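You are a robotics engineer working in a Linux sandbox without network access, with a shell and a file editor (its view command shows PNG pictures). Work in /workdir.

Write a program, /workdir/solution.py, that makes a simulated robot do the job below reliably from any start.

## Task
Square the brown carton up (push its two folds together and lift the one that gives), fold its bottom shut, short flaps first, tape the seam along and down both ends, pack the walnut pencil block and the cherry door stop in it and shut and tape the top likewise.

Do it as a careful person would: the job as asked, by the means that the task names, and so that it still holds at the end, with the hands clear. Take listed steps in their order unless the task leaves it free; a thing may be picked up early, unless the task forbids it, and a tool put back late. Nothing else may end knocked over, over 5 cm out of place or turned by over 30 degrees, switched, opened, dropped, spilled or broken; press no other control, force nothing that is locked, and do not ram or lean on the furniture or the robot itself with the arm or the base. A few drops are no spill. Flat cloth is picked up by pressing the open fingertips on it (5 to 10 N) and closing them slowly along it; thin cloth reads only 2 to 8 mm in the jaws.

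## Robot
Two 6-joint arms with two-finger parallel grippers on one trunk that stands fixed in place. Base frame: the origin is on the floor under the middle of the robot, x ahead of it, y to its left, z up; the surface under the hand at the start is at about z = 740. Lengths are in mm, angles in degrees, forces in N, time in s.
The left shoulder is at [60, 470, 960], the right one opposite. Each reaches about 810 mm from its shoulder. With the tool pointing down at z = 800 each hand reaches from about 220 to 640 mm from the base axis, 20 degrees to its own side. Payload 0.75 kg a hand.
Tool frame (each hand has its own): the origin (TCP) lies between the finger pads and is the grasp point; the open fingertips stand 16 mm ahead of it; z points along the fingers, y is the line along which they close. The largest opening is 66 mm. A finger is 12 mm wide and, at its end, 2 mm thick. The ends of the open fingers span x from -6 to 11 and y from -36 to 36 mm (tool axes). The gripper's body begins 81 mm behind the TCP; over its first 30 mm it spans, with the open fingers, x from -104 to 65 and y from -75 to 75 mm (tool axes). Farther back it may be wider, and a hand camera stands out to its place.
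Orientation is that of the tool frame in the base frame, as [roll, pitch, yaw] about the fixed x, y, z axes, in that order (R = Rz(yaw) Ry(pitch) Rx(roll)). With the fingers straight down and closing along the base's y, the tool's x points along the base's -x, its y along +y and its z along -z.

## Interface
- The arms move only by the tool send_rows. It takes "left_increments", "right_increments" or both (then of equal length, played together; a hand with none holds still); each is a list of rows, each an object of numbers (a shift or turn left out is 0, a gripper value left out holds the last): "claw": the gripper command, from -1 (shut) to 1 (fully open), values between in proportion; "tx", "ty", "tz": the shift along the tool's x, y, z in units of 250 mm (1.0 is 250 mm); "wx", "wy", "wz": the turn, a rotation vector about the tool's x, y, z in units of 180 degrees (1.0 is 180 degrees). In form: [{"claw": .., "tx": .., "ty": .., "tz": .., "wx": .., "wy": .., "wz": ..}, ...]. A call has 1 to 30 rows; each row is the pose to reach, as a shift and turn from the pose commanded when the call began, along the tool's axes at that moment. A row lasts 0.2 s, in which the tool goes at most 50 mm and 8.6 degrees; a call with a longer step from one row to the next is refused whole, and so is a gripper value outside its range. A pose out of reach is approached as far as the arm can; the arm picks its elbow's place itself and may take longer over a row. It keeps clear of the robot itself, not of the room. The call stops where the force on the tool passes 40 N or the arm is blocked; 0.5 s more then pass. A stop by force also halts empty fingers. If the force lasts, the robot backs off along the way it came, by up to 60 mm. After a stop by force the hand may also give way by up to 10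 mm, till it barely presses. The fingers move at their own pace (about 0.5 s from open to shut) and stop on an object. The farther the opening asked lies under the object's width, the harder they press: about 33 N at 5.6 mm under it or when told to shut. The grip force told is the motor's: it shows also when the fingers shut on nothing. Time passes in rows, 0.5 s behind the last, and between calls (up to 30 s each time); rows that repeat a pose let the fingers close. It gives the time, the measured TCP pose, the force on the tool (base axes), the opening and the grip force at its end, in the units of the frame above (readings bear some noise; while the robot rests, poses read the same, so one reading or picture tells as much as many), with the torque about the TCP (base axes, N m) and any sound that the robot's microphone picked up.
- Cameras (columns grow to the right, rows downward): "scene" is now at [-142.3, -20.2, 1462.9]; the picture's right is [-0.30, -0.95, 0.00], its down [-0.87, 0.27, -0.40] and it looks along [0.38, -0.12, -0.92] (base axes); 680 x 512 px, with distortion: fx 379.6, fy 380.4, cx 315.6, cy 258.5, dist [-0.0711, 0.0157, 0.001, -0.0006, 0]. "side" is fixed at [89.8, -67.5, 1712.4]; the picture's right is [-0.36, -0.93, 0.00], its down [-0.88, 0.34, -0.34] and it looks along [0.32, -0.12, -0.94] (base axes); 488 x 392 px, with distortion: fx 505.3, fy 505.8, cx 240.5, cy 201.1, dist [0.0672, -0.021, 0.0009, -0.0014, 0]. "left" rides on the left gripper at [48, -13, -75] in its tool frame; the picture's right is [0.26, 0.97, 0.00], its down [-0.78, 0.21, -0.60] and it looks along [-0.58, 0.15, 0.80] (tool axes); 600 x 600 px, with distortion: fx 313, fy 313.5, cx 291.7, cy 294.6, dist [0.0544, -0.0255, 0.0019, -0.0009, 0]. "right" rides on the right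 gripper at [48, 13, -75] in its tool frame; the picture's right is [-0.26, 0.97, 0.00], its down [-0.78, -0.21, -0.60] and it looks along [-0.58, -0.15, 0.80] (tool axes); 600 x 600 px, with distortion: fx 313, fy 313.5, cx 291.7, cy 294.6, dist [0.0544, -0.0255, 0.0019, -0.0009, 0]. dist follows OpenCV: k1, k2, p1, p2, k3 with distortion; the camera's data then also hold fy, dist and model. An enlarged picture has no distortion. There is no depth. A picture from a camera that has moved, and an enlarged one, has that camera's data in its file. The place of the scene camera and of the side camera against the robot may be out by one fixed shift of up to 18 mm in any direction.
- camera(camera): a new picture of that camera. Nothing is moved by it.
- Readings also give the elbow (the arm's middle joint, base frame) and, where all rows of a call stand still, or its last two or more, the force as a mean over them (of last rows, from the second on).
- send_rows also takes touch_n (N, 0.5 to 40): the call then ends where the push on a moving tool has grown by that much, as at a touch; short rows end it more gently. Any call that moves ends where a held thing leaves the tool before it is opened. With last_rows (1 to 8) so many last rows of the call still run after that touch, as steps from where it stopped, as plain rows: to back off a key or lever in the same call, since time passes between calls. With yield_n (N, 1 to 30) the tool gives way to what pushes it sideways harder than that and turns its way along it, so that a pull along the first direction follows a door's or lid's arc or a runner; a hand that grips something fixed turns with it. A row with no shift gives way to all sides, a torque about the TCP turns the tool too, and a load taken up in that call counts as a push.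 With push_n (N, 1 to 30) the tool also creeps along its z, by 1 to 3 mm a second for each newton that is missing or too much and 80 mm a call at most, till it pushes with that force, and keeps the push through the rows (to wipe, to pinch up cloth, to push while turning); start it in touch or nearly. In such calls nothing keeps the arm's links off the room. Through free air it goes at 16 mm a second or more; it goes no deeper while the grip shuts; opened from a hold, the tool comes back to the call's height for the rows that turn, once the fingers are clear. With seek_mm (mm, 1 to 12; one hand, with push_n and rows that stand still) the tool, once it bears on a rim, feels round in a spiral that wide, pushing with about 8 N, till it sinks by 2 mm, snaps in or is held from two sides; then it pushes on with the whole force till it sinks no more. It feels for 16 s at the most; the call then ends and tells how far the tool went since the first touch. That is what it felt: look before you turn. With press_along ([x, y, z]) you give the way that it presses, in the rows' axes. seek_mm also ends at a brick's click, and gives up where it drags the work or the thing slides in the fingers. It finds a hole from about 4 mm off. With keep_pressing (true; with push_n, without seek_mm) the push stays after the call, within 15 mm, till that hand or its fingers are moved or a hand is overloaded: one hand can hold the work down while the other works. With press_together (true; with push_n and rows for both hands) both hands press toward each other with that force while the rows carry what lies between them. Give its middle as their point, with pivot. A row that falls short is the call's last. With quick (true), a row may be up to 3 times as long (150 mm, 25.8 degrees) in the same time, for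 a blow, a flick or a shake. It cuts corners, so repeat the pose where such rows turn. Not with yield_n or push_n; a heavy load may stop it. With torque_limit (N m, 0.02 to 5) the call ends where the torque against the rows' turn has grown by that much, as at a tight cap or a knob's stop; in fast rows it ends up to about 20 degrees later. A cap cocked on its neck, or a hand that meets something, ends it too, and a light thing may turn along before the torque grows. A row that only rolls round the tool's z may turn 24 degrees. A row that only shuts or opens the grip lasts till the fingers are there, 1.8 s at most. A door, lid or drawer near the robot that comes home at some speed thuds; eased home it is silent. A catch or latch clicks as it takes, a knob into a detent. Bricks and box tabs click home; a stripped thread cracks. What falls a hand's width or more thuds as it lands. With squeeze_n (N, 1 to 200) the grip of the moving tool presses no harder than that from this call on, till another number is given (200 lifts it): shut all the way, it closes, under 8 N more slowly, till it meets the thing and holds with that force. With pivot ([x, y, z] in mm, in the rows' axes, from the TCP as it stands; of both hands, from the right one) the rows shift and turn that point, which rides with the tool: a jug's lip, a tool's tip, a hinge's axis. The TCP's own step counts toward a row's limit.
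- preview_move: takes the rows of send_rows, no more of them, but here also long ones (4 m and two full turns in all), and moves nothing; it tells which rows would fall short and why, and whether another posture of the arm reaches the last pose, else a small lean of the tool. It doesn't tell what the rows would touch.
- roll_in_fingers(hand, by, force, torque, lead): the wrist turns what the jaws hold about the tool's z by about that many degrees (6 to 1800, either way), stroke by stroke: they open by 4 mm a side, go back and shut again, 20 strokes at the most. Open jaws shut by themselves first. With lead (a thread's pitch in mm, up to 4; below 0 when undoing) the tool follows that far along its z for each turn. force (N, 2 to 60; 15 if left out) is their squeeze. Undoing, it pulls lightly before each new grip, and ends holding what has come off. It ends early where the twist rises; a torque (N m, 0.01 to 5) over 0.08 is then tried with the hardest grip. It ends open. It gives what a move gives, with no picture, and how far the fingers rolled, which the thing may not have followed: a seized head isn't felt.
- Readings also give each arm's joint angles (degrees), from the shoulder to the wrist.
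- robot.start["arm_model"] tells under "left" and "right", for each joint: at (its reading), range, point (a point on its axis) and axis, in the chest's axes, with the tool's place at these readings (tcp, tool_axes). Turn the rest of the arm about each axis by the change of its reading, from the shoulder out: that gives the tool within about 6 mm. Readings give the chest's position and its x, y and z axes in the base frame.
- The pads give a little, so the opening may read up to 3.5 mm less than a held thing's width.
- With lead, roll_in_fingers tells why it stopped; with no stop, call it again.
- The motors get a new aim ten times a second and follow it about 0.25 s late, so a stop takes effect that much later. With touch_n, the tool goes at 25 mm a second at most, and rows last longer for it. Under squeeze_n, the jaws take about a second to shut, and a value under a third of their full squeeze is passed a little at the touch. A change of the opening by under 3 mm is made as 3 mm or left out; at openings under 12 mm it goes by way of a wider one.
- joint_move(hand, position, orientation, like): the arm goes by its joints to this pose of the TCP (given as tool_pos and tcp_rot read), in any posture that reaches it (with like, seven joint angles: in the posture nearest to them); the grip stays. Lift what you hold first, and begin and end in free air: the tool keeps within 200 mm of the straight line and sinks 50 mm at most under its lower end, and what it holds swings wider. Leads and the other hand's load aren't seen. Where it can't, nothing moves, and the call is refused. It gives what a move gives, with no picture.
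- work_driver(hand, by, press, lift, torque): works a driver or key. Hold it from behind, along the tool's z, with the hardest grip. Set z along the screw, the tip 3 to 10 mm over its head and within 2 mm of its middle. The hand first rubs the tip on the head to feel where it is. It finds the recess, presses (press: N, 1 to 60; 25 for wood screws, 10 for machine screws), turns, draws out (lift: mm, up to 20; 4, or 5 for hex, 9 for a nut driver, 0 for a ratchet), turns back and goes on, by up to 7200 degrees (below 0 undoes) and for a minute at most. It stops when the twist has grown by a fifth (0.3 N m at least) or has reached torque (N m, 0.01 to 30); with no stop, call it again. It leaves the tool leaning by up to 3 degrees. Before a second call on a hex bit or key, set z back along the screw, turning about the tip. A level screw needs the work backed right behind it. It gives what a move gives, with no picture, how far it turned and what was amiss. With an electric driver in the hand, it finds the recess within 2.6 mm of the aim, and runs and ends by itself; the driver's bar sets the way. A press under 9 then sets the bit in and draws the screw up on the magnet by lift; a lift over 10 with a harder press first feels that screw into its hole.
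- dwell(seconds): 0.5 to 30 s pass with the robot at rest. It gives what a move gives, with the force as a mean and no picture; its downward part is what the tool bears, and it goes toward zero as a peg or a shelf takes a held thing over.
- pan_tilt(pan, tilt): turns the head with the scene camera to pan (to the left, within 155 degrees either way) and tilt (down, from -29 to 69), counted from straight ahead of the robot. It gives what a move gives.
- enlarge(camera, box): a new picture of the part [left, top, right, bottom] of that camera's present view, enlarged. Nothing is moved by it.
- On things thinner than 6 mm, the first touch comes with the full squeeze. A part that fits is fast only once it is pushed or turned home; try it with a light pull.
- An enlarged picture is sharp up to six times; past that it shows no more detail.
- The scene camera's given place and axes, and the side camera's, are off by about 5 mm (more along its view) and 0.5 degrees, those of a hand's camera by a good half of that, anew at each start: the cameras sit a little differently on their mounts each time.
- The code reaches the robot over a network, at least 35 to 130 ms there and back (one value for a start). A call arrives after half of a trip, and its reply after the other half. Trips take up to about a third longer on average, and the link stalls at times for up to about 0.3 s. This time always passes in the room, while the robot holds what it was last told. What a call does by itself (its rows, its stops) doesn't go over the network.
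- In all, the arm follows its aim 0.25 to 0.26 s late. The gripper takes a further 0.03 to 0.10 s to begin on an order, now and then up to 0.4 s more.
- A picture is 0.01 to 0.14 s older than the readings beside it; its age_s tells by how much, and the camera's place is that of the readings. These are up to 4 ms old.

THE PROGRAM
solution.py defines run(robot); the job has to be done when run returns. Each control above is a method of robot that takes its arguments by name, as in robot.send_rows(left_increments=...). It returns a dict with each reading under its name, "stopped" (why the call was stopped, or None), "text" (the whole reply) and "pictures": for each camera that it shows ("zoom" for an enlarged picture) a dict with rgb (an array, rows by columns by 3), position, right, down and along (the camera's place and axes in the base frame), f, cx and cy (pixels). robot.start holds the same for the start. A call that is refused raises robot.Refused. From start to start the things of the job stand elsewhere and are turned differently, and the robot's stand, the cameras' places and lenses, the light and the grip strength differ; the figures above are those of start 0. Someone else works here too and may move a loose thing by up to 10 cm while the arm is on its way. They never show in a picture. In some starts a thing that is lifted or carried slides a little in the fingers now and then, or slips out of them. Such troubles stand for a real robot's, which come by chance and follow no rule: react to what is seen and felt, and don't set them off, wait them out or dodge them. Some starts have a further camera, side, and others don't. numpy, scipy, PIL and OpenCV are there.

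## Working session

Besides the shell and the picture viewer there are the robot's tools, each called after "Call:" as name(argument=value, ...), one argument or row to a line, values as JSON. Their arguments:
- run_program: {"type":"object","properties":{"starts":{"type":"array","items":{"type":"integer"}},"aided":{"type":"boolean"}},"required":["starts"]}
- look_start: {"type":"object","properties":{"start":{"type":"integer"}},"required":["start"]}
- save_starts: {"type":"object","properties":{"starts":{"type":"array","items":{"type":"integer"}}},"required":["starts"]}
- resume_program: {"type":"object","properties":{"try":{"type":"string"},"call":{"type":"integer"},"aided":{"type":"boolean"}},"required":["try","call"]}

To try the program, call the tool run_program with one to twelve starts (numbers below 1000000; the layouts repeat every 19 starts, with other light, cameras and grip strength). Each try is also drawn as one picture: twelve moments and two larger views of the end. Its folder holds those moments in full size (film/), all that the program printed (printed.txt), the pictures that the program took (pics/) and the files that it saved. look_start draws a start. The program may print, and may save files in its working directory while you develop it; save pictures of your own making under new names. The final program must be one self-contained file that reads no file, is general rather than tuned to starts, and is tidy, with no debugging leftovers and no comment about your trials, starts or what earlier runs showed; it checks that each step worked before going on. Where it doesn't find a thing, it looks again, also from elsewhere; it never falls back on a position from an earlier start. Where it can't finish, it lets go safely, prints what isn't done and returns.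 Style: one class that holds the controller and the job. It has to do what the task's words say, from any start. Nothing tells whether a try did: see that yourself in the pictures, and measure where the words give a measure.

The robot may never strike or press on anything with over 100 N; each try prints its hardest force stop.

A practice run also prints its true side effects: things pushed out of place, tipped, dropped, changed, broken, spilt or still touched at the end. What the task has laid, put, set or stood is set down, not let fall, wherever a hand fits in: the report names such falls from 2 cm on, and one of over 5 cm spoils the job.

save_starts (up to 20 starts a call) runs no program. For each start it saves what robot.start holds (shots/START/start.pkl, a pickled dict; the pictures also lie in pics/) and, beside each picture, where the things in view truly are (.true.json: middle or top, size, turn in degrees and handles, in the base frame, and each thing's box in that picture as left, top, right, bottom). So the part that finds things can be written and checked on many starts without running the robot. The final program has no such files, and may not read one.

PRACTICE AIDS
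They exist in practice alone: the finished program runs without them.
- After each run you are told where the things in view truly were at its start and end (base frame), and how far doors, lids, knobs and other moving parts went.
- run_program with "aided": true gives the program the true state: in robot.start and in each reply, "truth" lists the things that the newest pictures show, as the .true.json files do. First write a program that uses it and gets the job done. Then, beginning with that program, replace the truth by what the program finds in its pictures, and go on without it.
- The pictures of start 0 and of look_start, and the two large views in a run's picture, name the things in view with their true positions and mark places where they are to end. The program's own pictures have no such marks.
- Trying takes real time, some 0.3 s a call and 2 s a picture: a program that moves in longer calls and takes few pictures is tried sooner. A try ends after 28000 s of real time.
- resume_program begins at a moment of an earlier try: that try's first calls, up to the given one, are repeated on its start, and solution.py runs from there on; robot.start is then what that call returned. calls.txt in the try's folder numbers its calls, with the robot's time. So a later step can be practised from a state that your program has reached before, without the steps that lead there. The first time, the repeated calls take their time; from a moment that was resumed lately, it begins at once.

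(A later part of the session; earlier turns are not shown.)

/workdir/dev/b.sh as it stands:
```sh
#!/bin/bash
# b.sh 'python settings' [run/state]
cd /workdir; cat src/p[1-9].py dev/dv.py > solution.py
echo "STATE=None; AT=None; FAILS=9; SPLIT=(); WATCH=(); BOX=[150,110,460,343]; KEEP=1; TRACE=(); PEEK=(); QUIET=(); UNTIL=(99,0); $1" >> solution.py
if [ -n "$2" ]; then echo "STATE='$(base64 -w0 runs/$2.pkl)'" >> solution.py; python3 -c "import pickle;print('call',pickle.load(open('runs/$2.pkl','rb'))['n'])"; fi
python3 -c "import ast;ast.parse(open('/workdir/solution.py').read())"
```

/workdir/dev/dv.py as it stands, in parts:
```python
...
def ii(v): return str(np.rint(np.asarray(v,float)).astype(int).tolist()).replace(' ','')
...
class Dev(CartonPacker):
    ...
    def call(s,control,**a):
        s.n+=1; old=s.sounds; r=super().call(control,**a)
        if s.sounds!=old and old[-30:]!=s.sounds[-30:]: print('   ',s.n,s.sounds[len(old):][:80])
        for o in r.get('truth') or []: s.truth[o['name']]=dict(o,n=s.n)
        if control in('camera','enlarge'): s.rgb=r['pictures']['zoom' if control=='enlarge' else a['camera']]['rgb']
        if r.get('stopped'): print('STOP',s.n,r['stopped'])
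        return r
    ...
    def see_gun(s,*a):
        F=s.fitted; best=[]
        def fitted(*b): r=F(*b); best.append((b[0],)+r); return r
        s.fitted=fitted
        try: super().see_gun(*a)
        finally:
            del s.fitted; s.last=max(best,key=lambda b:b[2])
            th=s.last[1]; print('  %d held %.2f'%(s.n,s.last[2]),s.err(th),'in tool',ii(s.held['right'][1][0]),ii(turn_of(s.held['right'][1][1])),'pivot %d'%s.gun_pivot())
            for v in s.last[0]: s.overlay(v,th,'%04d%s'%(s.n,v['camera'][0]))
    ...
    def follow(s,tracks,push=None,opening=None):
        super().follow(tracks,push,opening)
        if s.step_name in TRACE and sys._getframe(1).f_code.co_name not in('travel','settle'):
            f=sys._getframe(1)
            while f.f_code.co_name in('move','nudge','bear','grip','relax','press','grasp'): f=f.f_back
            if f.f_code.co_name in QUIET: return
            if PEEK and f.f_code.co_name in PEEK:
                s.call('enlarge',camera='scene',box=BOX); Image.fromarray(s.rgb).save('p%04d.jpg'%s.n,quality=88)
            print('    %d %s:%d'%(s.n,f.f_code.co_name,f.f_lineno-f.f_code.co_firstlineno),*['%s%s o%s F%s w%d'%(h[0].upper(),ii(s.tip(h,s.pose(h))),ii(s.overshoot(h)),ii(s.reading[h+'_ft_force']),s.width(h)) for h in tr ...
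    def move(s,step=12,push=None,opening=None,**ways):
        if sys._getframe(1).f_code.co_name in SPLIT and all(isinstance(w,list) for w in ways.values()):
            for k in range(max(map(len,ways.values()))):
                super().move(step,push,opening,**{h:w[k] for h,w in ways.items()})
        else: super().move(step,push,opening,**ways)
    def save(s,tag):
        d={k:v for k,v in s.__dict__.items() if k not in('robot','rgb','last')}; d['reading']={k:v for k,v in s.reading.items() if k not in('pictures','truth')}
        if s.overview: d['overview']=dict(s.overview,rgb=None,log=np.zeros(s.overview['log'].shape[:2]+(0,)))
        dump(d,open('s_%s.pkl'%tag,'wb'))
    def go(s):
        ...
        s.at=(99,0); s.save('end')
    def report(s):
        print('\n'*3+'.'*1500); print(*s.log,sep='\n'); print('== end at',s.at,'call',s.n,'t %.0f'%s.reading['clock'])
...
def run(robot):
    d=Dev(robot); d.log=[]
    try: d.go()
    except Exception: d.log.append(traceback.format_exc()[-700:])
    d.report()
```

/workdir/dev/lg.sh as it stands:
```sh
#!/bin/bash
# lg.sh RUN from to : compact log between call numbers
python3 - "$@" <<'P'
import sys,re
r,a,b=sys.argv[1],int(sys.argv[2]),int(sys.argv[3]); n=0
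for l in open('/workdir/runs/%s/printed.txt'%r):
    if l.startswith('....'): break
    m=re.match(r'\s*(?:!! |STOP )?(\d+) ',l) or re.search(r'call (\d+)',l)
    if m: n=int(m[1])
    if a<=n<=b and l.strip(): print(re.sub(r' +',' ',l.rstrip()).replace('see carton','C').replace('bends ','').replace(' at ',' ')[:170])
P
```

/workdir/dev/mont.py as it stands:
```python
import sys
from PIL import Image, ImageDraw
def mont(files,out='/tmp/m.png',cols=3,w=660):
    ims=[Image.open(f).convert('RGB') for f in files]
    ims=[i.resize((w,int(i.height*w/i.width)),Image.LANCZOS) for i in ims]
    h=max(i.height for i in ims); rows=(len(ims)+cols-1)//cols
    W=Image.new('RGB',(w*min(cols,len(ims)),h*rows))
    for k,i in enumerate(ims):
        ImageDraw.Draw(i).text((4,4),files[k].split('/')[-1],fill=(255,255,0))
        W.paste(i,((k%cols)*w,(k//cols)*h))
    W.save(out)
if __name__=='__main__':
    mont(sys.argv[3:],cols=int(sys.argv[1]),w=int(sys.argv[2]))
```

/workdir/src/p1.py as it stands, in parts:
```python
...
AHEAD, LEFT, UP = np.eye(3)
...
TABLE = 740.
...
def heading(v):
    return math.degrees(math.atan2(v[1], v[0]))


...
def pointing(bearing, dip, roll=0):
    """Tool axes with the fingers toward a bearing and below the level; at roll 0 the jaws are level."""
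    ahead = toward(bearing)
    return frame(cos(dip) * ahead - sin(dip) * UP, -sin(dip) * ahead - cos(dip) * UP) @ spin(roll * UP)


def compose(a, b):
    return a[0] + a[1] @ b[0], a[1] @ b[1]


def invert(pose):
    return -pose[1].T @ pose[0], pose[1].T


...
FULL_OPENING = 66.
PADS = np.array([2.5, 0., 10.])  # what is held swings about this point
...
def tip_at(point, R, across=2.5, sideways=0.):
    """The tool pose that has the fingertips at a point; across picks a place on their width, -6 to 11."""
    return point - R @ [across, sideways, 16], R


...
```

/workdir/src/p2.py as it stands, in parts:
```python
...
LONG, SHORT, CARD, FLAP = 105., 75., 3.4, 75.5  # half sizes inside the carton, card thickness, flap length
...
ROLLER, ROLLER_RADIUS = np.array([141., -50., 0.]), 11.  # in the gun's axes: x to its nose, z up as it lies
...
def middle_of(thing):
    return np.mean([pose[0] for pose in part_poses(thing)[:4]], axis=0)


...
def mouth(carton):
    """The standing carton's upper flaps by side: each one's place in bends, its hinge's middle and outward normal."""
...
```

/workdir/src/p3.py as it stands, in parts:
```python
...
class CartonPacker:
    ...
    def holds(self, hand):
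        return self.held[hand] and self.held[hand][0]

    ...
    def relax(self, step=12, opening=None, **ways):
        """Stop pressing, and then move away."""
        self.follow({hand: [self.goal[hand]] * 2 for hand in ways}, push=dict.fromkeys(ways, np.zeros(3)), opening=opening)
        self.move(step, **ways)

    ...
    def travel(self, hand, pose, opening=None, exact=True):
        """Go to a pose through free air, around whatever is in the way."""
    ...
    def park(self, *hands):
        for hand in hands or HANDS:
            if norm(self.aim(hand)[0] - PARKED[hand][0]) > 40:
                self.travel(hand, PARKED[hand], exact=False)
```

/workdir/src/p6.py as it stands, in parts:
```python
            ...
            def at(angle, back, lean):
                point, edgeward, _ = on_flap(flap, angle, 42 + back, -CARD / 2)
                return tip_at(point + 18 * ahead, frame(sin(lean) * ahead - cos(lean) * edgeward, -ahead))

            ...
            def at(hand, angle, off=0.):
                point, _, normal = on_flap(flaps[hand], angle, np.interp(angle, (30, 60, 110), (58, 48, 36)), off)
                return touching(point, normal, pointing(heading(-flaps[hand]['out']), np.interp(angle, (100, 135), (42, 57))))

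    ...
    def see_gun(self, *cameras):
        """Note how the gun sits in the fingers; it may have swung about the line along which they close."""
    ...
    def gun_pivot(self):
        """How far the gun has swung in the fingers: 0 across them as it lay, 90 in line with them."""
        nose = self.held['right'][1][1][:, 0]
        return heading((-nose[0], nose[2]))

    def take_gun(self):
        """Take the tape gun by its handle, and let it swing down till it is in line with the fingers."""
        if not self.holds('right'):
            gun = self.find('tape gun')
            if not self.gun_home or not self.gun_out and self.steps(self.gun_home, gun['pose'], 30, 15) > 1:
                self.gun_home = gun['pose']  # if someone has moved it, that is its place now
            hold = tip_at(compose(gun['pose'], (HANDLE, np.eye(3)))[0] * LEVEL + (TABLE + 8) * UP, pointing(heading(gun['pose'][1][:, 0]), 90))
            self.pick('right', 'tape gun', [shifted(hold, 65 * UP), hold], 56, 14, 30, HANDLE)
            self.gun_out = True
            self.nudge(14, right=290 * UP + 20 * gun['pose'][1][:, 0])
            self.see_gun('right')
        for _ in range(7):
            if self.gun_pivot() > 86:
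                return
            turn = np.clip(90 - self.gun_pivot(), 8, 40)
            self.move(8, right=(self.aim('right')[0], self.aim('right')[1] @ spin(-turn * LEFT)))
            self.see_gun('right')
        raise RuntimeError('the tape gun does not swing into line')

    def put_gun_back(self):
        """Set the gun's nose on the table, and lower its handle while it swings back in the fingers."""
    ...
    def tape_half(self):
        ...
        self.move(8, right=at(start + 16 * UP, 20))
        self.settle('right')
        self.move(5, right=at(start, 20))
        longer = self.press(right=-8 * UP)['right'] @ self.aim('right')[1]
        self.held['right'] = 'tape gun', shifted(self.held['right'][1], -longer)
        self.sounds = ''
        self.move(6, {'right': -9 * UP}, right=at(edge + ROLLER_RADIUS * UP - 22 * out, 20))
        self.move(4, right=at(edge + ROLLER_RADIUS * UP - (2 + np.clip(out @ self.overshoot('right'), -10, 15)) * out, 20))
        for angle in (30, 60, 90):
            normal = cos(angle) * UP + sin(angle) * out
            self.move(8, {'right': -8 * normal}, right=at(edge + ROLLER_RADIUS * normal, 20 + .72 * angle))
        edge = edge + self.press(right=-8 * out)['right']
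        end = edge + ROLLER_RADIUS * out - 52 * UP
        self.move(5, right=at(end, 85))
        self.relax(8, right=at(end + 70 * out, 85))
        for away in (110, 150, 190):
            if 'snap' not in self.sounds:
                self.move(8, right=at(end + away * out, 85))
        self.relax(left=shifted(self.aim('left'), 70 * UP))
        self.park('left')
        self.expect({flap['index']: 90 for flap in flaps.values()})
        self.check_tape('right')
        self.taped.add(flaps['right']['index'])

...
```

View /tmp/m.png

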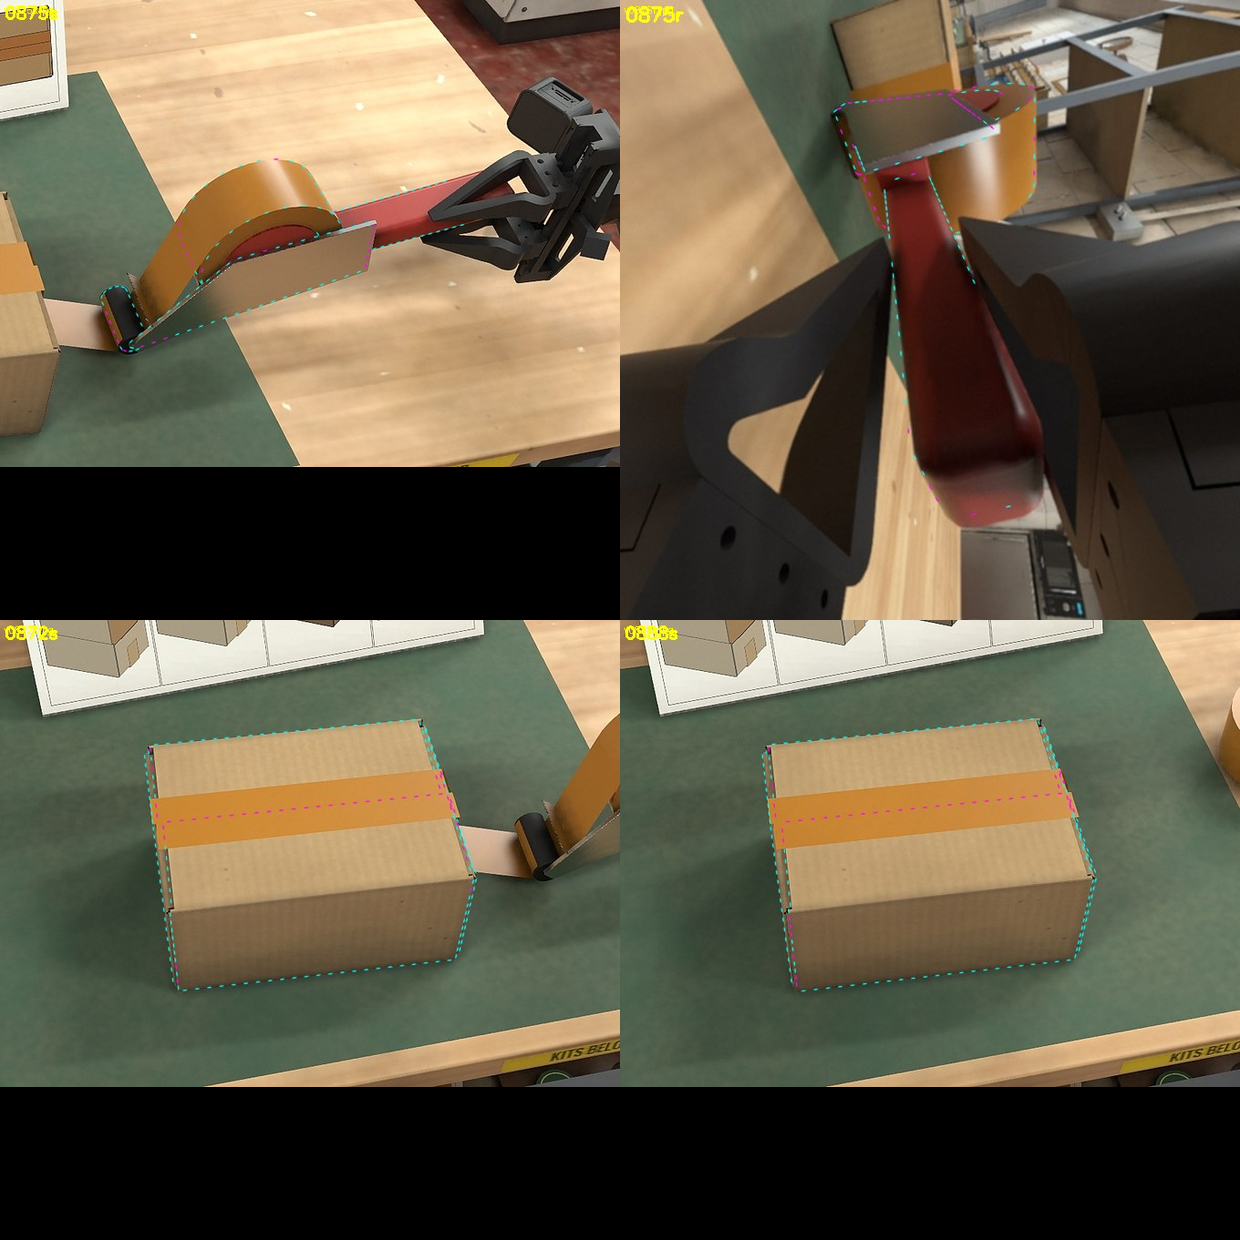

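```bash
cd /workdir; ls runs/084_start112/film | tr '\n' ' '; ls runs/084_start112/pics | tail -22 | tr '\n' ' '; python3 -c "
from PIL import Image; print(Image.open('/workdir/runs/084_start112/film.png').size)"
```

```text
00_0s.png 01_21s.png 02_88s.png 03_159s.png 04_265s.png 05_425s.png 06_690s.png 07_859s.png 08_1062s.png 09_1320s.png 10_1632s.png 11_1966s.png 905_right.json 905_right.png 906_zoom.json 906_zoom.png 910_right.json 910_right.png 911_zoom.json 911_zoom.png 933_zoom.json 933_zoom.png 934_zoom.json 934_zoom.png 935_right.json 935_right.png 936_zoom.json 936_zoom.png 948_zoom.json 948_zoom.png 949_zoom.json 949_zoom.png 950_zoom.json 950_zoom.png (1280, 1000)
```

```bash
cd /workdir; python3 - <<'E'
from PIL import Image
a=Image.open('runs/084_start112/film.png').convert('RGB').crop((0,500,1280,1000))
b=Image.open('runs/084_start112/pics/935_right.png').convert('RGB').crop((170,0,430,200)).resize((520,400))
import glob
c=Image.open('runs/084_start112/pics/950_zoom.png').convert('RGB').crop((0,0,680,110)).resize((760,123))
m=Image.new('RGB',(1280,900)); m.paste(a,(0,0)); m.paste(b,(0,500)); m.paste(c,(520,500)); m.save('/tmp/m.png')
E
```

```text
(no output)
```

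View /tmp/m.png

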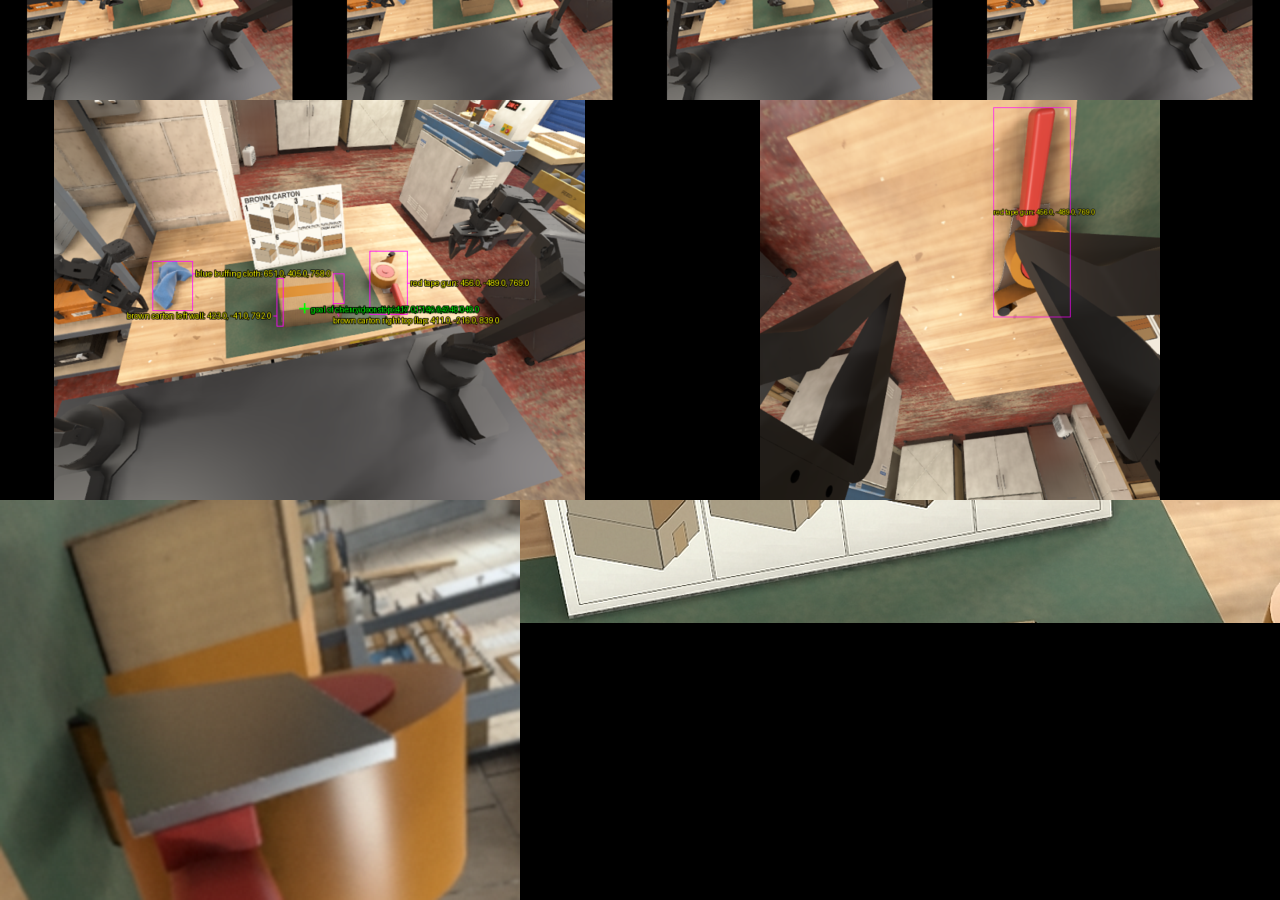

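```bash
cd /workdir; python3 - <<'E'
def sub(f,a,b,n=1):
    s=open(f).read(); assert s.count(a)==n,(f,a,s.count(a)); open(f,'w').write(s.replace(a,b))
sub('src/p6.py',"(TABLE + 8) * UP, pointing(heading(gun","(TABLE + 20) * UP, pointing(heading(gun")
sub('src/p6.py','''        self.move(5, right=at(end, 85))
        self.relax(8, right=at(end + 70 * out, 85))
''','''        self.see_gun('right')
        self.move(5, right=at(end, 85))
        self.see_gun('right')
        for tilt in (78, 71, 64, 57, 50):
            if 'snap' not in self.sounds:
                self.move(4, right=at(end, tilt))
                self.see_gun('right')
        self.relax(8, right=at(end + 70 * out, tilt))
        self.see_gun('right', 'scene')
''')
a=open('dev/dv.py').read()
a=a.replace("""'pivot %d'%s.gun_pivot())""","""'pivot %d'%s.gun_pivot(),'across %d'%compose(invert(s.held['right'][1]),(PADS,np.eye(3)))[0][2],'dip %d'%math.degrees(math.asin(-th['pose'][1][2,0])),'roller',ii(compose(th['pose'],(ROLLER,np.eye(3)))[0]))""")
a=a.replace("""    def report(s):""","""    def inspect(s,*hands):
        for h in hands:
            f=mouth(s.things['carton']); m=middle_of(s.things['carton']); out=f[h]['out']; R=pointing(heading(-out),30)
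            s.travel(h,tip_at(m+(LONG+70)*out+75*UP,R),FULL_OPENING,False); s.call('camera',camera=h); Image.fromarray(s.rgb).save('wall%04d.jpg'%s.n,quality=90); s.park(h)
    def report(s):""").replace("    try: d.go()\n","    try: d.go(); d.inspect(*INSPECT)\n")
open('dev/dv.py','w').write(a)
sub('dev/b.sh','QUIET=();','QUIET=(); INSPECT=();')
E
dev/b.sh "FAILS=0; TRACE=('tape_half',); UNTIL=(9,0); INSPECT=('right',)" 084_start114/s_7_3
```

```text
call 315
```

Call:
resume_program(
  try="084_start114",
  call=315,
  aided=true,
)

```text
start 114: the program ran to its end; ended at 752 s after 30 calls; force stops 0; side effects: none; picture: runs/085_start114/film.png
truly, at the start (base frame, mm): brown carton middle [345.0, -280.0, 742.0], turned -90.0 degrees; walnut pencil block middle [436.0, 89.0, 759.0], turned 95.0 degrees; brown carton inside top [300.0, -280.0, 818.0], turned -90.0 degrees; cherry door stop middle [293.0, 77.0, 757.0], turned -125.0 degrees; brown carton back wall middle [345.0, -430.0, 751.0], turned to 178.0 degrees (shut 90.0, open 0.0); brown carton back top flap middle [434.0, -430.0, 751.0], turned to 0.0 degrees (shut 90.0, open 0.0); brown carton left wall middle [345.0, -250.0, 748.0], turned to 2.0 degrees (shut 90.0, open 0.0); brown carton back bottom flap middle [256.0, -430.0, 751.0], turned to 0.0 degrees (shut 90.0, open 0.0); brown carton left top flap middle [430.0, -250.0, 748.0], turned to 0.0 degrees (shut 90.0, open 0.0); brown carton left bottom flap middle [260.0, -250.0, 748.0], turned to 0.0 degrees (shut 90.0, open 0.0); red tape gun middle [365.0, -630.0, 769.0], turned 0.0 degrees; brown carton front top flap middle [434.0, -280.0, 742.0], turned to 0.0 degrees (shut 90.0, open 0.0); brown carton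 front bottom flap middle [256.0, -280.0, 742.0], turned to 0.0 degrees (shut 90.0, open 0.0); carton leaflet middle [645.0, -280.0, 873.0], turned -90.0 degrees; blue buffing cloth middle [551.0, 255.0, 758.0], its own corners [[442.0, 226.0, 741.0], [550.0, 252.0, 741.0], [671.0, 322.0, 741.0], [574.0, 191.0, 741.0]], 26% lying open
truly, at the end (base frame, mm): brown carton middle [307.0, -148.0, 866.0], turned -91.0 degrees; walnut pencil block middle [436.0, 89.0, 759.0], turned 95.0 degrees; brown carton inside top [384.0, -150.0, 911.0], turned -91.0 degrees; cherry door stop middle [293.0, 77.0, 757.0], turned -125.0 degrees; brown carton left bottom flap middle [384.0, -83.0, 913.0], turned to 90.0 degrees (shut 90.0, open 0.0); brown carton left wall middle [386.0, -45.0, 866.0], turned to 88.6 degrees (shut 90.0, open 0.0); brown carton front bottom flap middle [345.0, -149.0, 917.0], turned to 90.3 degrees (shut 90.0, open 0.0); brown carton back bottom flap middle [423.0, -154.0, 917.0], turned to 90.3 degrees (shut 90.0, open 0.0); brown carton back wall middle [461.0, -154.0, 866.0], turned to 91.4 degrees (shut 90.0, open 0.0); brown carton left top flap middle [386.0, -45.0, 782.0], turned to 0.0 degrees (shut 90.0, open 0.0); brown carton right bottom flap middle [384.0, -220.0, 913.0], turned to 90.0 degrees (shut 90.0, open 0.0); brown carton front top flap middle [308.0, -148.0, 778.0], turned to 1.5 degrees (shut 90.0, open 0.0); brown carton back top flap middle [459.0, -154.0, 778.0], turned to 2.1 degrees (shut 90.0, open 0.0); brown carton right wall middle [382.0, -258.0, 866.0], turned to 88.6 degrees (shut 90.0, open 0.0); red tape gun middle [516.0, -435.0, 767.0], turned -86.0 degrees; carton leaflet middle [652.0, -278.0, 873.0], turned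 -88.0 degrees
truly, parts that move: brown carton back wall turns from 90 (shut) to 0 (open) degrees: 178 at the start, 45 to 178 on the way, 91.4 at the end; brown carton back top flap turns from 90 (shut) to 0 (open) degrees: 0 at the start, -0.2 to 6.4 on the way, 2.1 at the end; brown carton left wall turns from 90 (shut) to 0 (open) degrees: 2 at the start, 2 to 135 on the way, 88.6 at the end; brown carton back bottom flap turns from 90 (shut) to 0 (open) degrees: 0 at the start, -13.4 to 90.3 on the way, 90.3 at the end; brown carton left top flap turns from 90 (shut) to 0 (open) degrees: 0 at the start, 0 to 0 on the way, 0 at the end; brown carton left bottom flap turns from 90 (shut) to 0 (open) degrees: 0 at the start, -0.2 to 137 on the way, 90 at the end; brown carton front top flap turns from 90 (shut) to 0 (open) degrees: 0 at the start, 0 to 2.7 on the way, 1.5 at the end; brown carton front bottom flap turns from 90 (shut) to 0 (open) degrees: 0 at the start, -2.8 to 90.3 on the way, 90.3 at the end
3,866] yaw -90 bends [88,90,87,90,84,2,1,1,-1] true [89,90,90,90,90,1,6,0,0] err [2,2,0] [2,3,0]
  335 held 0.73 at [382,-149,1117] yaw 97 err [4,4,-1] 2 tilt 93/92 in tool [-1,18,102] [0,-89,1] pivot 91 across -4 dip 70 roller [374,-149,967]
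    336 tape_half:15 R[387,-147,945] o[-1,-2,0] F[5,4,0] w21 
    337 heard: rip
    337 tape_half:17 R[388,-145,930] o[0,-1,0] F[6,4,1] w21 
    338 tape_half:18 R[386,-148,929] o[-1,-3,0] F[4,4,7] w21 
    339 heard: rip, rip, rip
    339 tape_half:21 R[380,-241,931] o[-3,-1,1] F[4,2,4] w21 
    340 tape_half:22 R[379,-267,925] o[-3,-8,-5] F[3,2,-2] w21 
    341 heard: snap, thud
STOP 341 stopped in row 13 (right hand): the held thing left the tool; the commanded pose is now the measured one
!! 342 7_4 the tape gun has slipped out of the hand tape_half:1646 move:1965 move:767 [89,90,90,90,90,2,4,0,?]



............................................................................................................................................................................................................................................................................................................................................................................................................................................................................................................................................................................................................................................................................................................................................................................................................................................................................................................................................................................................................................................................................................................................................................................................................................................................................................................................................................................................................................................................................................................................................................
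!! 342 7_4 the tape gun has slipped out of the hand tape_half:1646 move:1965 move:767 [89,90,90,90,90,2,4,0,?]
== end at (7, 0) call 345 t 752
```

```bash
cd /workdir; python3 - <<'E'
def sub(f,a,b,n=1):
    s=open(f).read(); assert s.count(a)==n,(f,a,s.count(a)); open(f,'w').write(s.replace(a,b))
sub('src/p6.py','''        self.see_gun('right')
        self.move(5, right=at(end, 85))
        self.see_gun('right')
''','''        self.move(5, right=at(end, 85))
''')
sub('src/p6.py','''                self.move(4, right=at(end, tilt))
                self.see_gun('right')
''','''                self.move(4, right=at(end, tilt))
''')
sub('src/p6.py','''        self.see_gun('right', 'scene')
        for away''','''        for away''')
sub('src/p6.py',"for angle in (30, 60, 90):\n            normal","for angle in (10, 20, 30, 45, 60, 75, 90):\n            normal")
sub('dev/dv.py',"""            if PEEK and f.f_code.co_name in PEEK:
""","""            if GUN and s.holds('right')=='tape gun':
                h=s.held['right']
                try: s.see_gun('right','scene')
                except RuntimeError: pass
                s.held['right']=h
            if PEEK and f.f_code.co_name in PEEK:
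""")
sub('dev/dv.py',"F%s w%d'","F%s w%.1f'")
sub('dev/b.sh','QUIET=();','QUIET=(); GUN=0;')
E
dev/b.sh "FAILS=0; TRACE=('tape_half',); GUN=1; UNTIL=(9,0); INSPECT=('right',)" 084_start114/s_7_3
```

```text
call 315
```

Call:
resume_program(
  try="084_start114",
  call=315,
  aided=true,
)

```text
start 114: the program ran to its end; ended at 877 s after 122 calls; force stops 0; side effects: none; picture: runs/086_start114/film.png
truly, at the start (base frame, mm): brown carton middle [345.0, -280.0, 742.0], turned -90.0 degrees; walnut pencil block middle [436.0, 89.0, 759.0], turned 95.0 degrees; brown carton inside top [300.0, -280.0, 818.0], turned -90.0 degrees; cherry door stop middle [293.0, 77.0, 757.0], turned -125.0 degrees; brown carton back wall middle [345.0, -430.0, 751.0], turned to 178.0 degrees (shut 90.0, open 0.0); brown carton back top flap middle [434.0, -430.0, 751.0], turned to 0.0 degrees (shut 90.0, open 0.0); brown carton left wall middle [345.0, -250.0, 748.0], turned to 2.0 degrees (shut 90.0, open 0.0); brown carton back bottom flap middle [256.0, -430.0, 751.0], turned to 0.0 degrees (shut 90.0, open 0.0); brown carton left top flap middle [430.0, -250.0, 748.0], turned to 0.0 degrees (shut 90.0, open 0.0); brown carton left bottom flap middle [260.0, -250.0, 748.0], turned to 0.0 degrees (shut 90.0, open 0.0); red tape gun middle [365.0, -630.0, 769.0], turned 0.0 degrees; brown carton front top flap middle [434.0, -280.0, 742.0], turned to 0.0 degrees (shut 90.0, open 0.0); brown carton front bottom flap middle [256.0, -280.0, 742.0], turned to 0.0 degrees (shut 90.0, open 0.0); carton leaflet middle [645.0, -280.0, 873.0], turned -90.0 degrees; blue buffing cloth middle [551.0, 255.0, 758.0], its own corners [[442.0, 226.0, 741.0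], [550.0, 252.0, 741.0], [671.0, 322.0, 741.0], [574.0, 191.0, 741.0]], 26% lying open
truly, at the end (base frame, mm): brown carton middle [303.0, -153.0, 866.0], turned -91.0 degrees; walnut pencil block middle [436.0, 89.0, 759.0], turned 95.0 degrees; brown carton inside top [380.0, -154.0, 911.0], turned -91.0 degrees; cherry door stop middle [293.0, 77.0, 757.0], turned -125.0 degrees; red tape gun middle [365.0, -624.0, 769.0], turned 5.0 degrees; blue buffing cloth middle [551.0, 255.0, 758.0], its own corners [[442.0, 226.0, 741.0], [550.0, 252.0, 741.0], [671.0, 322.0, 741.0], [574.0, 191.0, 741.0]], 26% lying open; brown carton right wall middle [378.0, -262.0, 866.0], turned to 88.6 degrees (shut 90.0, open 0.0); brown carton right bottom flap middle [379.0, -224.0, 913.0], turned to 90.0 degrees (shut 90.0, open 0.0); brown carton left wall middle [382.0, -49.0, 866.0], turned to 88.6 degrees (shut 90.0, open 0.0); brown carton left bottom flap middle [380.0, -87.0, 913.0], turned to 90.0 degrees (shut 90.0, open 0.0)
truly, parts that move: brown carton back wall turns from 90 (shut) to 0 (open) degrees: 178 at the start, 91.4 to 178 on the way, 91.4 at the end; brown carton back top flap turns from 90 (shut) to 0 (open) degrees: 0 at the start, 0 to 5.9 on the way, 1.7 at the end; brown carton left wall turns from 90 (shut) to 0 (open) degrees: 2 at the start, 2 to 88.6 on the way, 88.6 at the end; brown carton back bottom flap turns from 90 (shut) to 0 (open) degrees: 0 at the start, 0 to 90.3 on the way, 90.3 at the end; brown carton left top flap turns from 90 (shut) to 0 (open) degrees: 0 at the start, 0 to 0 on the way, 0 at the end; brown carton left bottom flap turns from 90 (shut) to 0 (open) degrees: 0 at the start, 0 to 90.1 on the way, 90 at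 the end; brown carton front top flap turns from 90 (shut) to 0 (open) degrees: 0 at the start, 0 to 1.6 on the way, 1.6 at the end; brown carton front bottom flap turns from 90 (shut) to 0 (open) degrees: 0 at the start, 0 to 90.3 on the way, 90.3 at the end
-86,-4] pivot 93 across -1 dip 12 roller [385,-379,841]
    411 tape_half:35 R[384,-375,865] o[7,-1,-2] F[-2,3,-3] w23.0 
  414 held 0.59 at [374,-506,920] yaw 85 err [4,4,1] 0 tilt 88/87 in tool [7,8,105] [5,-86,-4] pivot 93 across -1 dip 12 roller [385,-379,842]
    414 tape_half:36 L[390,-75,923] o[0,2,1] F[-3,4,2] w65.5 
  417 held 0.59 at [374,-507,920] yaw 85 err [3,3,1] 0 tilt 88/87 in tool [7,8,105] [5,-86,-4] pivot 93 across -1 dip 12 roller [385,-380,842]
    417 tape_half:36 L[392,-74,991] o[2,3,-2] F[1,0,-3] w65.5 
  420 see carton 0.69 at [382,-153,866] yaw -90 bends [88,90,90,90,90,2,1,1,-1] true [89,?,?,90,90,?,?,0,0] err [2,2,0] [2,2,0]
== 8_0 return_gun call 421 t 837 cpu 52
  423 held 0.59 at [374,-507,920] yaw 85 err [3,4,1] 0 tilt 88/87 in tool [7,8,105] [5,-86,-4] pivot 93 across -1 dip 12 roller [386,-380,842]
  434 see tape gun 0.64 at [369,-626,768] yaw 4 err [4,-2,-1] 0 tilt 0/0
== 9_0 face_untaped_end call 434 t 865 cpu 54



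............................................................................................................................................................................................................................................................................................................................................................................................................................................................................................................................................................................................................................................................................................................................................................................................................................................................................................................................................................................................................................................................................................................................................................................................................................................................................................................................................................................................................................................................................................................................................................

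== end at (9, 0) call 437 t 877
```

```bash
cd /workdir; cat > dev/gl.sh <<'E'
#!/bin/bash
sed -n '/tape_half call/,/return_gun call/p' runs/$1/printed.txt | grep -v "see carton" | sed -e 's/ at .*in tool/ T/' -e 's/tape_half//' | tr -s ' ' | awk '/held/{h=$0; sub(/.*pivot/,"pv",h); t=$6; next} {print $0, t, h; h="";t=""}' | cut -c1-140
E
chmod +x dev/gl.sh; dev/gl.sh 086_start114; ls runs/086_start114/*.jpg | xargs -n1 basename | grep s.jpg | tr '\n' ' '
```

```text
== 7_4 call 330 t 709 cpu 3  
 340 :15 R[388,-145,945] o[1,0,-1] F[6,4,0] w21.6  [0,-85,1] pv 94 across -5 dip 69 roller [389,-144,945]
 345 :17 R[387,-145,931] o[0,-1,1] F[5,3,-1] w21.6  [0,-85,1] pv 94 across -5 dip 70 roller [388,-145,930]
 346 heard: rip  
 348 :18 R[387,-147,931] o[0,-3,1] F[4,3,4] w21.6  [0,-85,1] pv 94 across -4 dip 70 roller [387,-147,930]
 349 heard: rip, rip, rip  
 351 :21 R[380,-240,931] o[-3,-1,1] F[4,2,6] w21.6  [0,-85,1] pv 94 across -5 dip 69 roller [380,-240,930]
 354 :22 R[378,-267,925] o[-5,-7,-5] F[2,1,-3] w21.6  [1,-86,1] pv 94 across -4 dip 71 roller [378,-266,924]
 357 :25 R[379,-269,923] o[-3,-6,-7] F[4,1,-2] w21.6  [1,-86,1] pv 94 across -4 dip 64 roller [379,-269,921]
 360 :25 R[378,-269,923] o[-4,-3,-6] F[3,0,-2] w21.6  [1,-86,1] pv 94 across -3 dip 56 roller [378,-269,921]
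 363 :25 R[378,-269,924] o[-4,-1,-5] F[-1,1,-2] w21.6  [2,-86,1] pv 93 across -2 dip 49 roller [378,-270,921]
 366 :25 R[377,-268,923] o[-5,1,-4] F[0,-2,-3] w21.9  [3,-86,0] pv 94 across -3 dip 40 roller [377,-273,917]
 369 :25 R[378,-267,921] o[-4,5,-4] F[0,-1,-2] w22.1  [4,-86,-1] pv 94 across -3 dip 31 roller [377,-275,909]
 372 :25 R[380,-266,920] o[-2,7,-2] F[1,-1,-3] w22.5  [5,-86,-3] pv 94 across -3 dip 21 roller [380,-275,901]
 375 :25 R[382,-267,919] o[0,6,0] F[-2,-2,-3] w22.8  [4,-86,-4] pv 93 across -1 dip 11 roller [382,-271,896]
 378 :26 R[381,-267,920] o[-1,6,1] F[-2,0,-3] w23.0  [5,-86,-4] pv 93 across -2 dip 11 roller [382,-272,895]
 379 heard: rip  
 381 :26 R[383,-264,919] o[1,2,0] F[2,-7,-6] w23.0  [6,-86,-4] pv 94 across -3 dip 12 roller [384,-271,893]
 384 :26 R[385,-263,919] o[3,1,0] F[1,-7,-5] w23.0  [5,-86,-4] pv 93 across -2 dip 11 roller [386,-268,896]
 385 heard: rip  
 387 :28 R[386,-264,867] o[4,0,0] F[-2,-7,-1] w23.0  [6,-86,-4] pv 94 across -3 dip 12 roller [386,-271,841]
 390 :31 R[387,-262,868] o[4,2,1] F[2,-6,-6] w23.0  [6,-86,-3] pv 94 across -3 dip 18 roller [386,-272,843]
 393 :31 R[385,-260,871] o[2,5,4] F[2,-6,-6] w23.0  [6,-86,-3] pv 94 across -3 dip 25 roller [384,-272,847]
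 396 :31 R[386,-258,875] o[3,7,8] F[0,-3,-7] w23.0  [6,-86,-4] pv 94 across -3 dip 31 roller [385,-272,852]
 399 :31 R[386,-255,877] o[4,10,10] F[0,-4,-6] w23.0  [6,-86,-4] pv 94 across -3 dip 38 roller [385,-271,856]
 402 :31 R[387,-252,879] o[5,13,12] F[1,-4,-6] w23.0  [3,-83,-1] pv 96 across -2 dip 41 roller [376,-259,868]
 405 :32 R[383,-264,868] o[1,0,1] F[0,0,-6] w23.0  [6,-86,-3] pv 94 across -3 dip 46 roller [382,-283,849]
 408 :32 R[379,-336,866] o[0,-2,-1] F[-4,3,-6] w23.0  [6,-86,-4] pv 94 across -3 dip 47 roller [379,-355,848]
 409 heard: snap  
 411 :35 R[384,-375,865] o[7,-1,-2] F[-2,3,-3] w23.0  [5,-86,-4] pv 93 across -1 dip 12 roller [385,-379,841]
 414 :36 L[390,-75,923] o[0,2,1] F[-3,4,2] w65.5  [5,-86,-4] pv 93 across -1 dip 12 roller [385,-379,842]
 417 :36 L[392,-74,991] o[2,3,-2] F[1,0,-3] w65.5  [5,-86,-4] pv 93 across -1 dip 12 roller [385,-380,842]
== 8_0 return_gun call 421 t 837 cpu 52  
v0316s.jpg v0322s.jpg v0331s.jpg v0337s.jpg v0340s.jpg v0345s.jpg v0348s.jpg v0351s.jpg v0354s.jpg v0357s.jpg v0360s.jpg v0363s.jpg v0366s.jpg v0369s.jpg v0372s.jpg v0375s.jpg v0378s.jpg v0381s.jpg v0384s.jpg v0387s.jpg v0390s.jpg v0393s.jpg v0396s.jpg v0399s.jpg v0402s.jpg v0405s.jpg v0408s.jpg v0411s.jpg v0414s.jpg v0417s.jpg v0420s.jpg v0423s.jpg v0434s.jpg 
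```

```bash
cd /workdir/runs/086_start114; python3 - <<'E'
from PIL import Image
fs=['v0354s','v0363s','v0387s','v0402s','v0405s','v0408s']
m=Image.new('RGB',(1260,948))
for k,f in enumerate(fs+['v0411s','v0420s',[x for x in __import__('os').listdir('.') if x.startswith('wall')][0][:-4]]):
    a=Image.open(f+'.jpg'); a=a.resize((420,316)) if not f.startswith('wall') else a.crop((90,60,510,376)); m.paste(a,(k%3*420,k//3*316))
m.save('/tmp/m.png')
E
```

```text
(no output)
```

View /tmp/m.png

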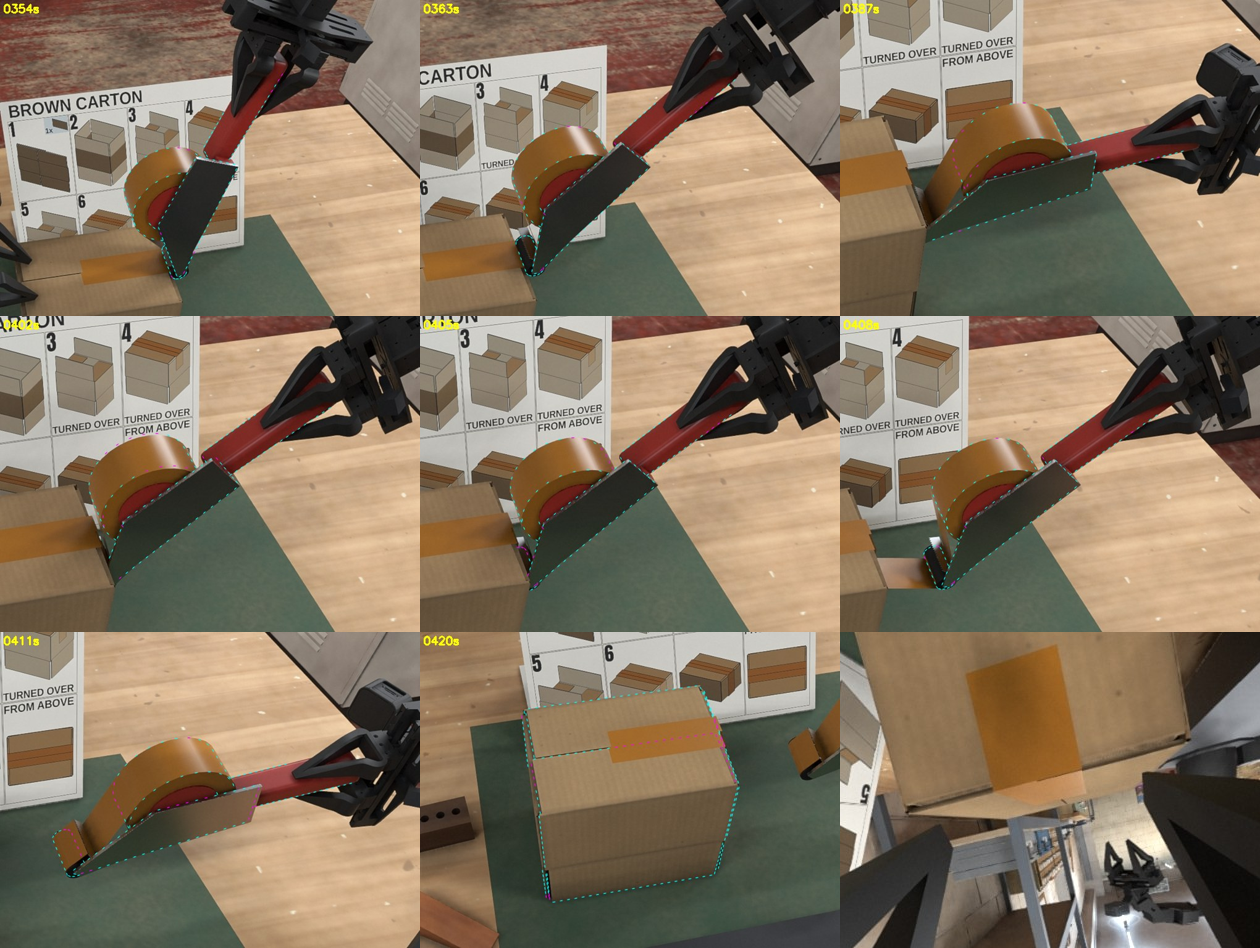

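```bash
cd /workdir; ls runs/084_start110/q* runs/084_start115/q* | head -20 | xargs -n1 basename | tr '\n' ' '; python3 dev/mont.py 3 420 runs/084_start116/fail0358.jpg runs/084_start116/fail0387.jpg runs/084_start114/fail0373.jpg  runs/084_start117/fail0801.jpg $(ls runs/084_start110/v067*r.jpg | tail -1) $(ls runs/084_start115/v064*r.jpg | tail -1); dev/lg.sh 084_start110 664 678 | cut -c1-120;  dev/lg.sh 084_start115 640 648 | cut -c1-120
```

```text
q0552.pkl q0677.pkl q0686.pkl q0691.pkl q0696.pkl q0701.pkl q0713.pkl q0718.pkl q0723.pkl q0728.pkl q0597.pkl q0647.pkl q0656.pkl q0661.pkl q0666.pkl q0671.pkl q0683.pkl q0688.pkl q0693.pkl q0698.pkl  664 C 0.78 [392,-152,792] yaw 90 [90,90,90,91,90,-21,1,0,-1] true [89,90,90,90,90,1,0,0,0] err [-2,1,0] [-3,1,0]
 668 C 0.69 [391,-152,793] yaw 90 [90,90,90,91,90,-21,1,0,-1] true [89,90,90,90,90,1,0,0,0] err [-3,1,1] [-4,1,1]
 675 C 0.71 [391,-152,793] yaw 90 [90,90,90,91,90,-21,1,0,-1] true [89,90,90,90,90,1,0,0,0] err [-2,1,1] [-4,1,1]
 677 search pencil block 0.78 [399,-130,767] yaw 0 err [-1,43,2] 0 tilt 89/7
!! 678 12_0 the pencil block is not in the carton pack:1804 [89,90,90,90,90,1,0,0,0]
 645 C 0.72 [399,-168,792] yaw 89 [88,90,90,90,90,-21,0,1,-1] true [88,90,90,90,90,1,-1,0,0] err [1,-1,1] [0,-2,0]
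 647 search pencil block 0.80 [403,-143,769] yaw -3 err [-10,44,4] 0 tilt 89/6
!! 648 12_0 the pencil block is not in the carton pack:1804 [88,90,90,90,90,1,-1,0,0]
```

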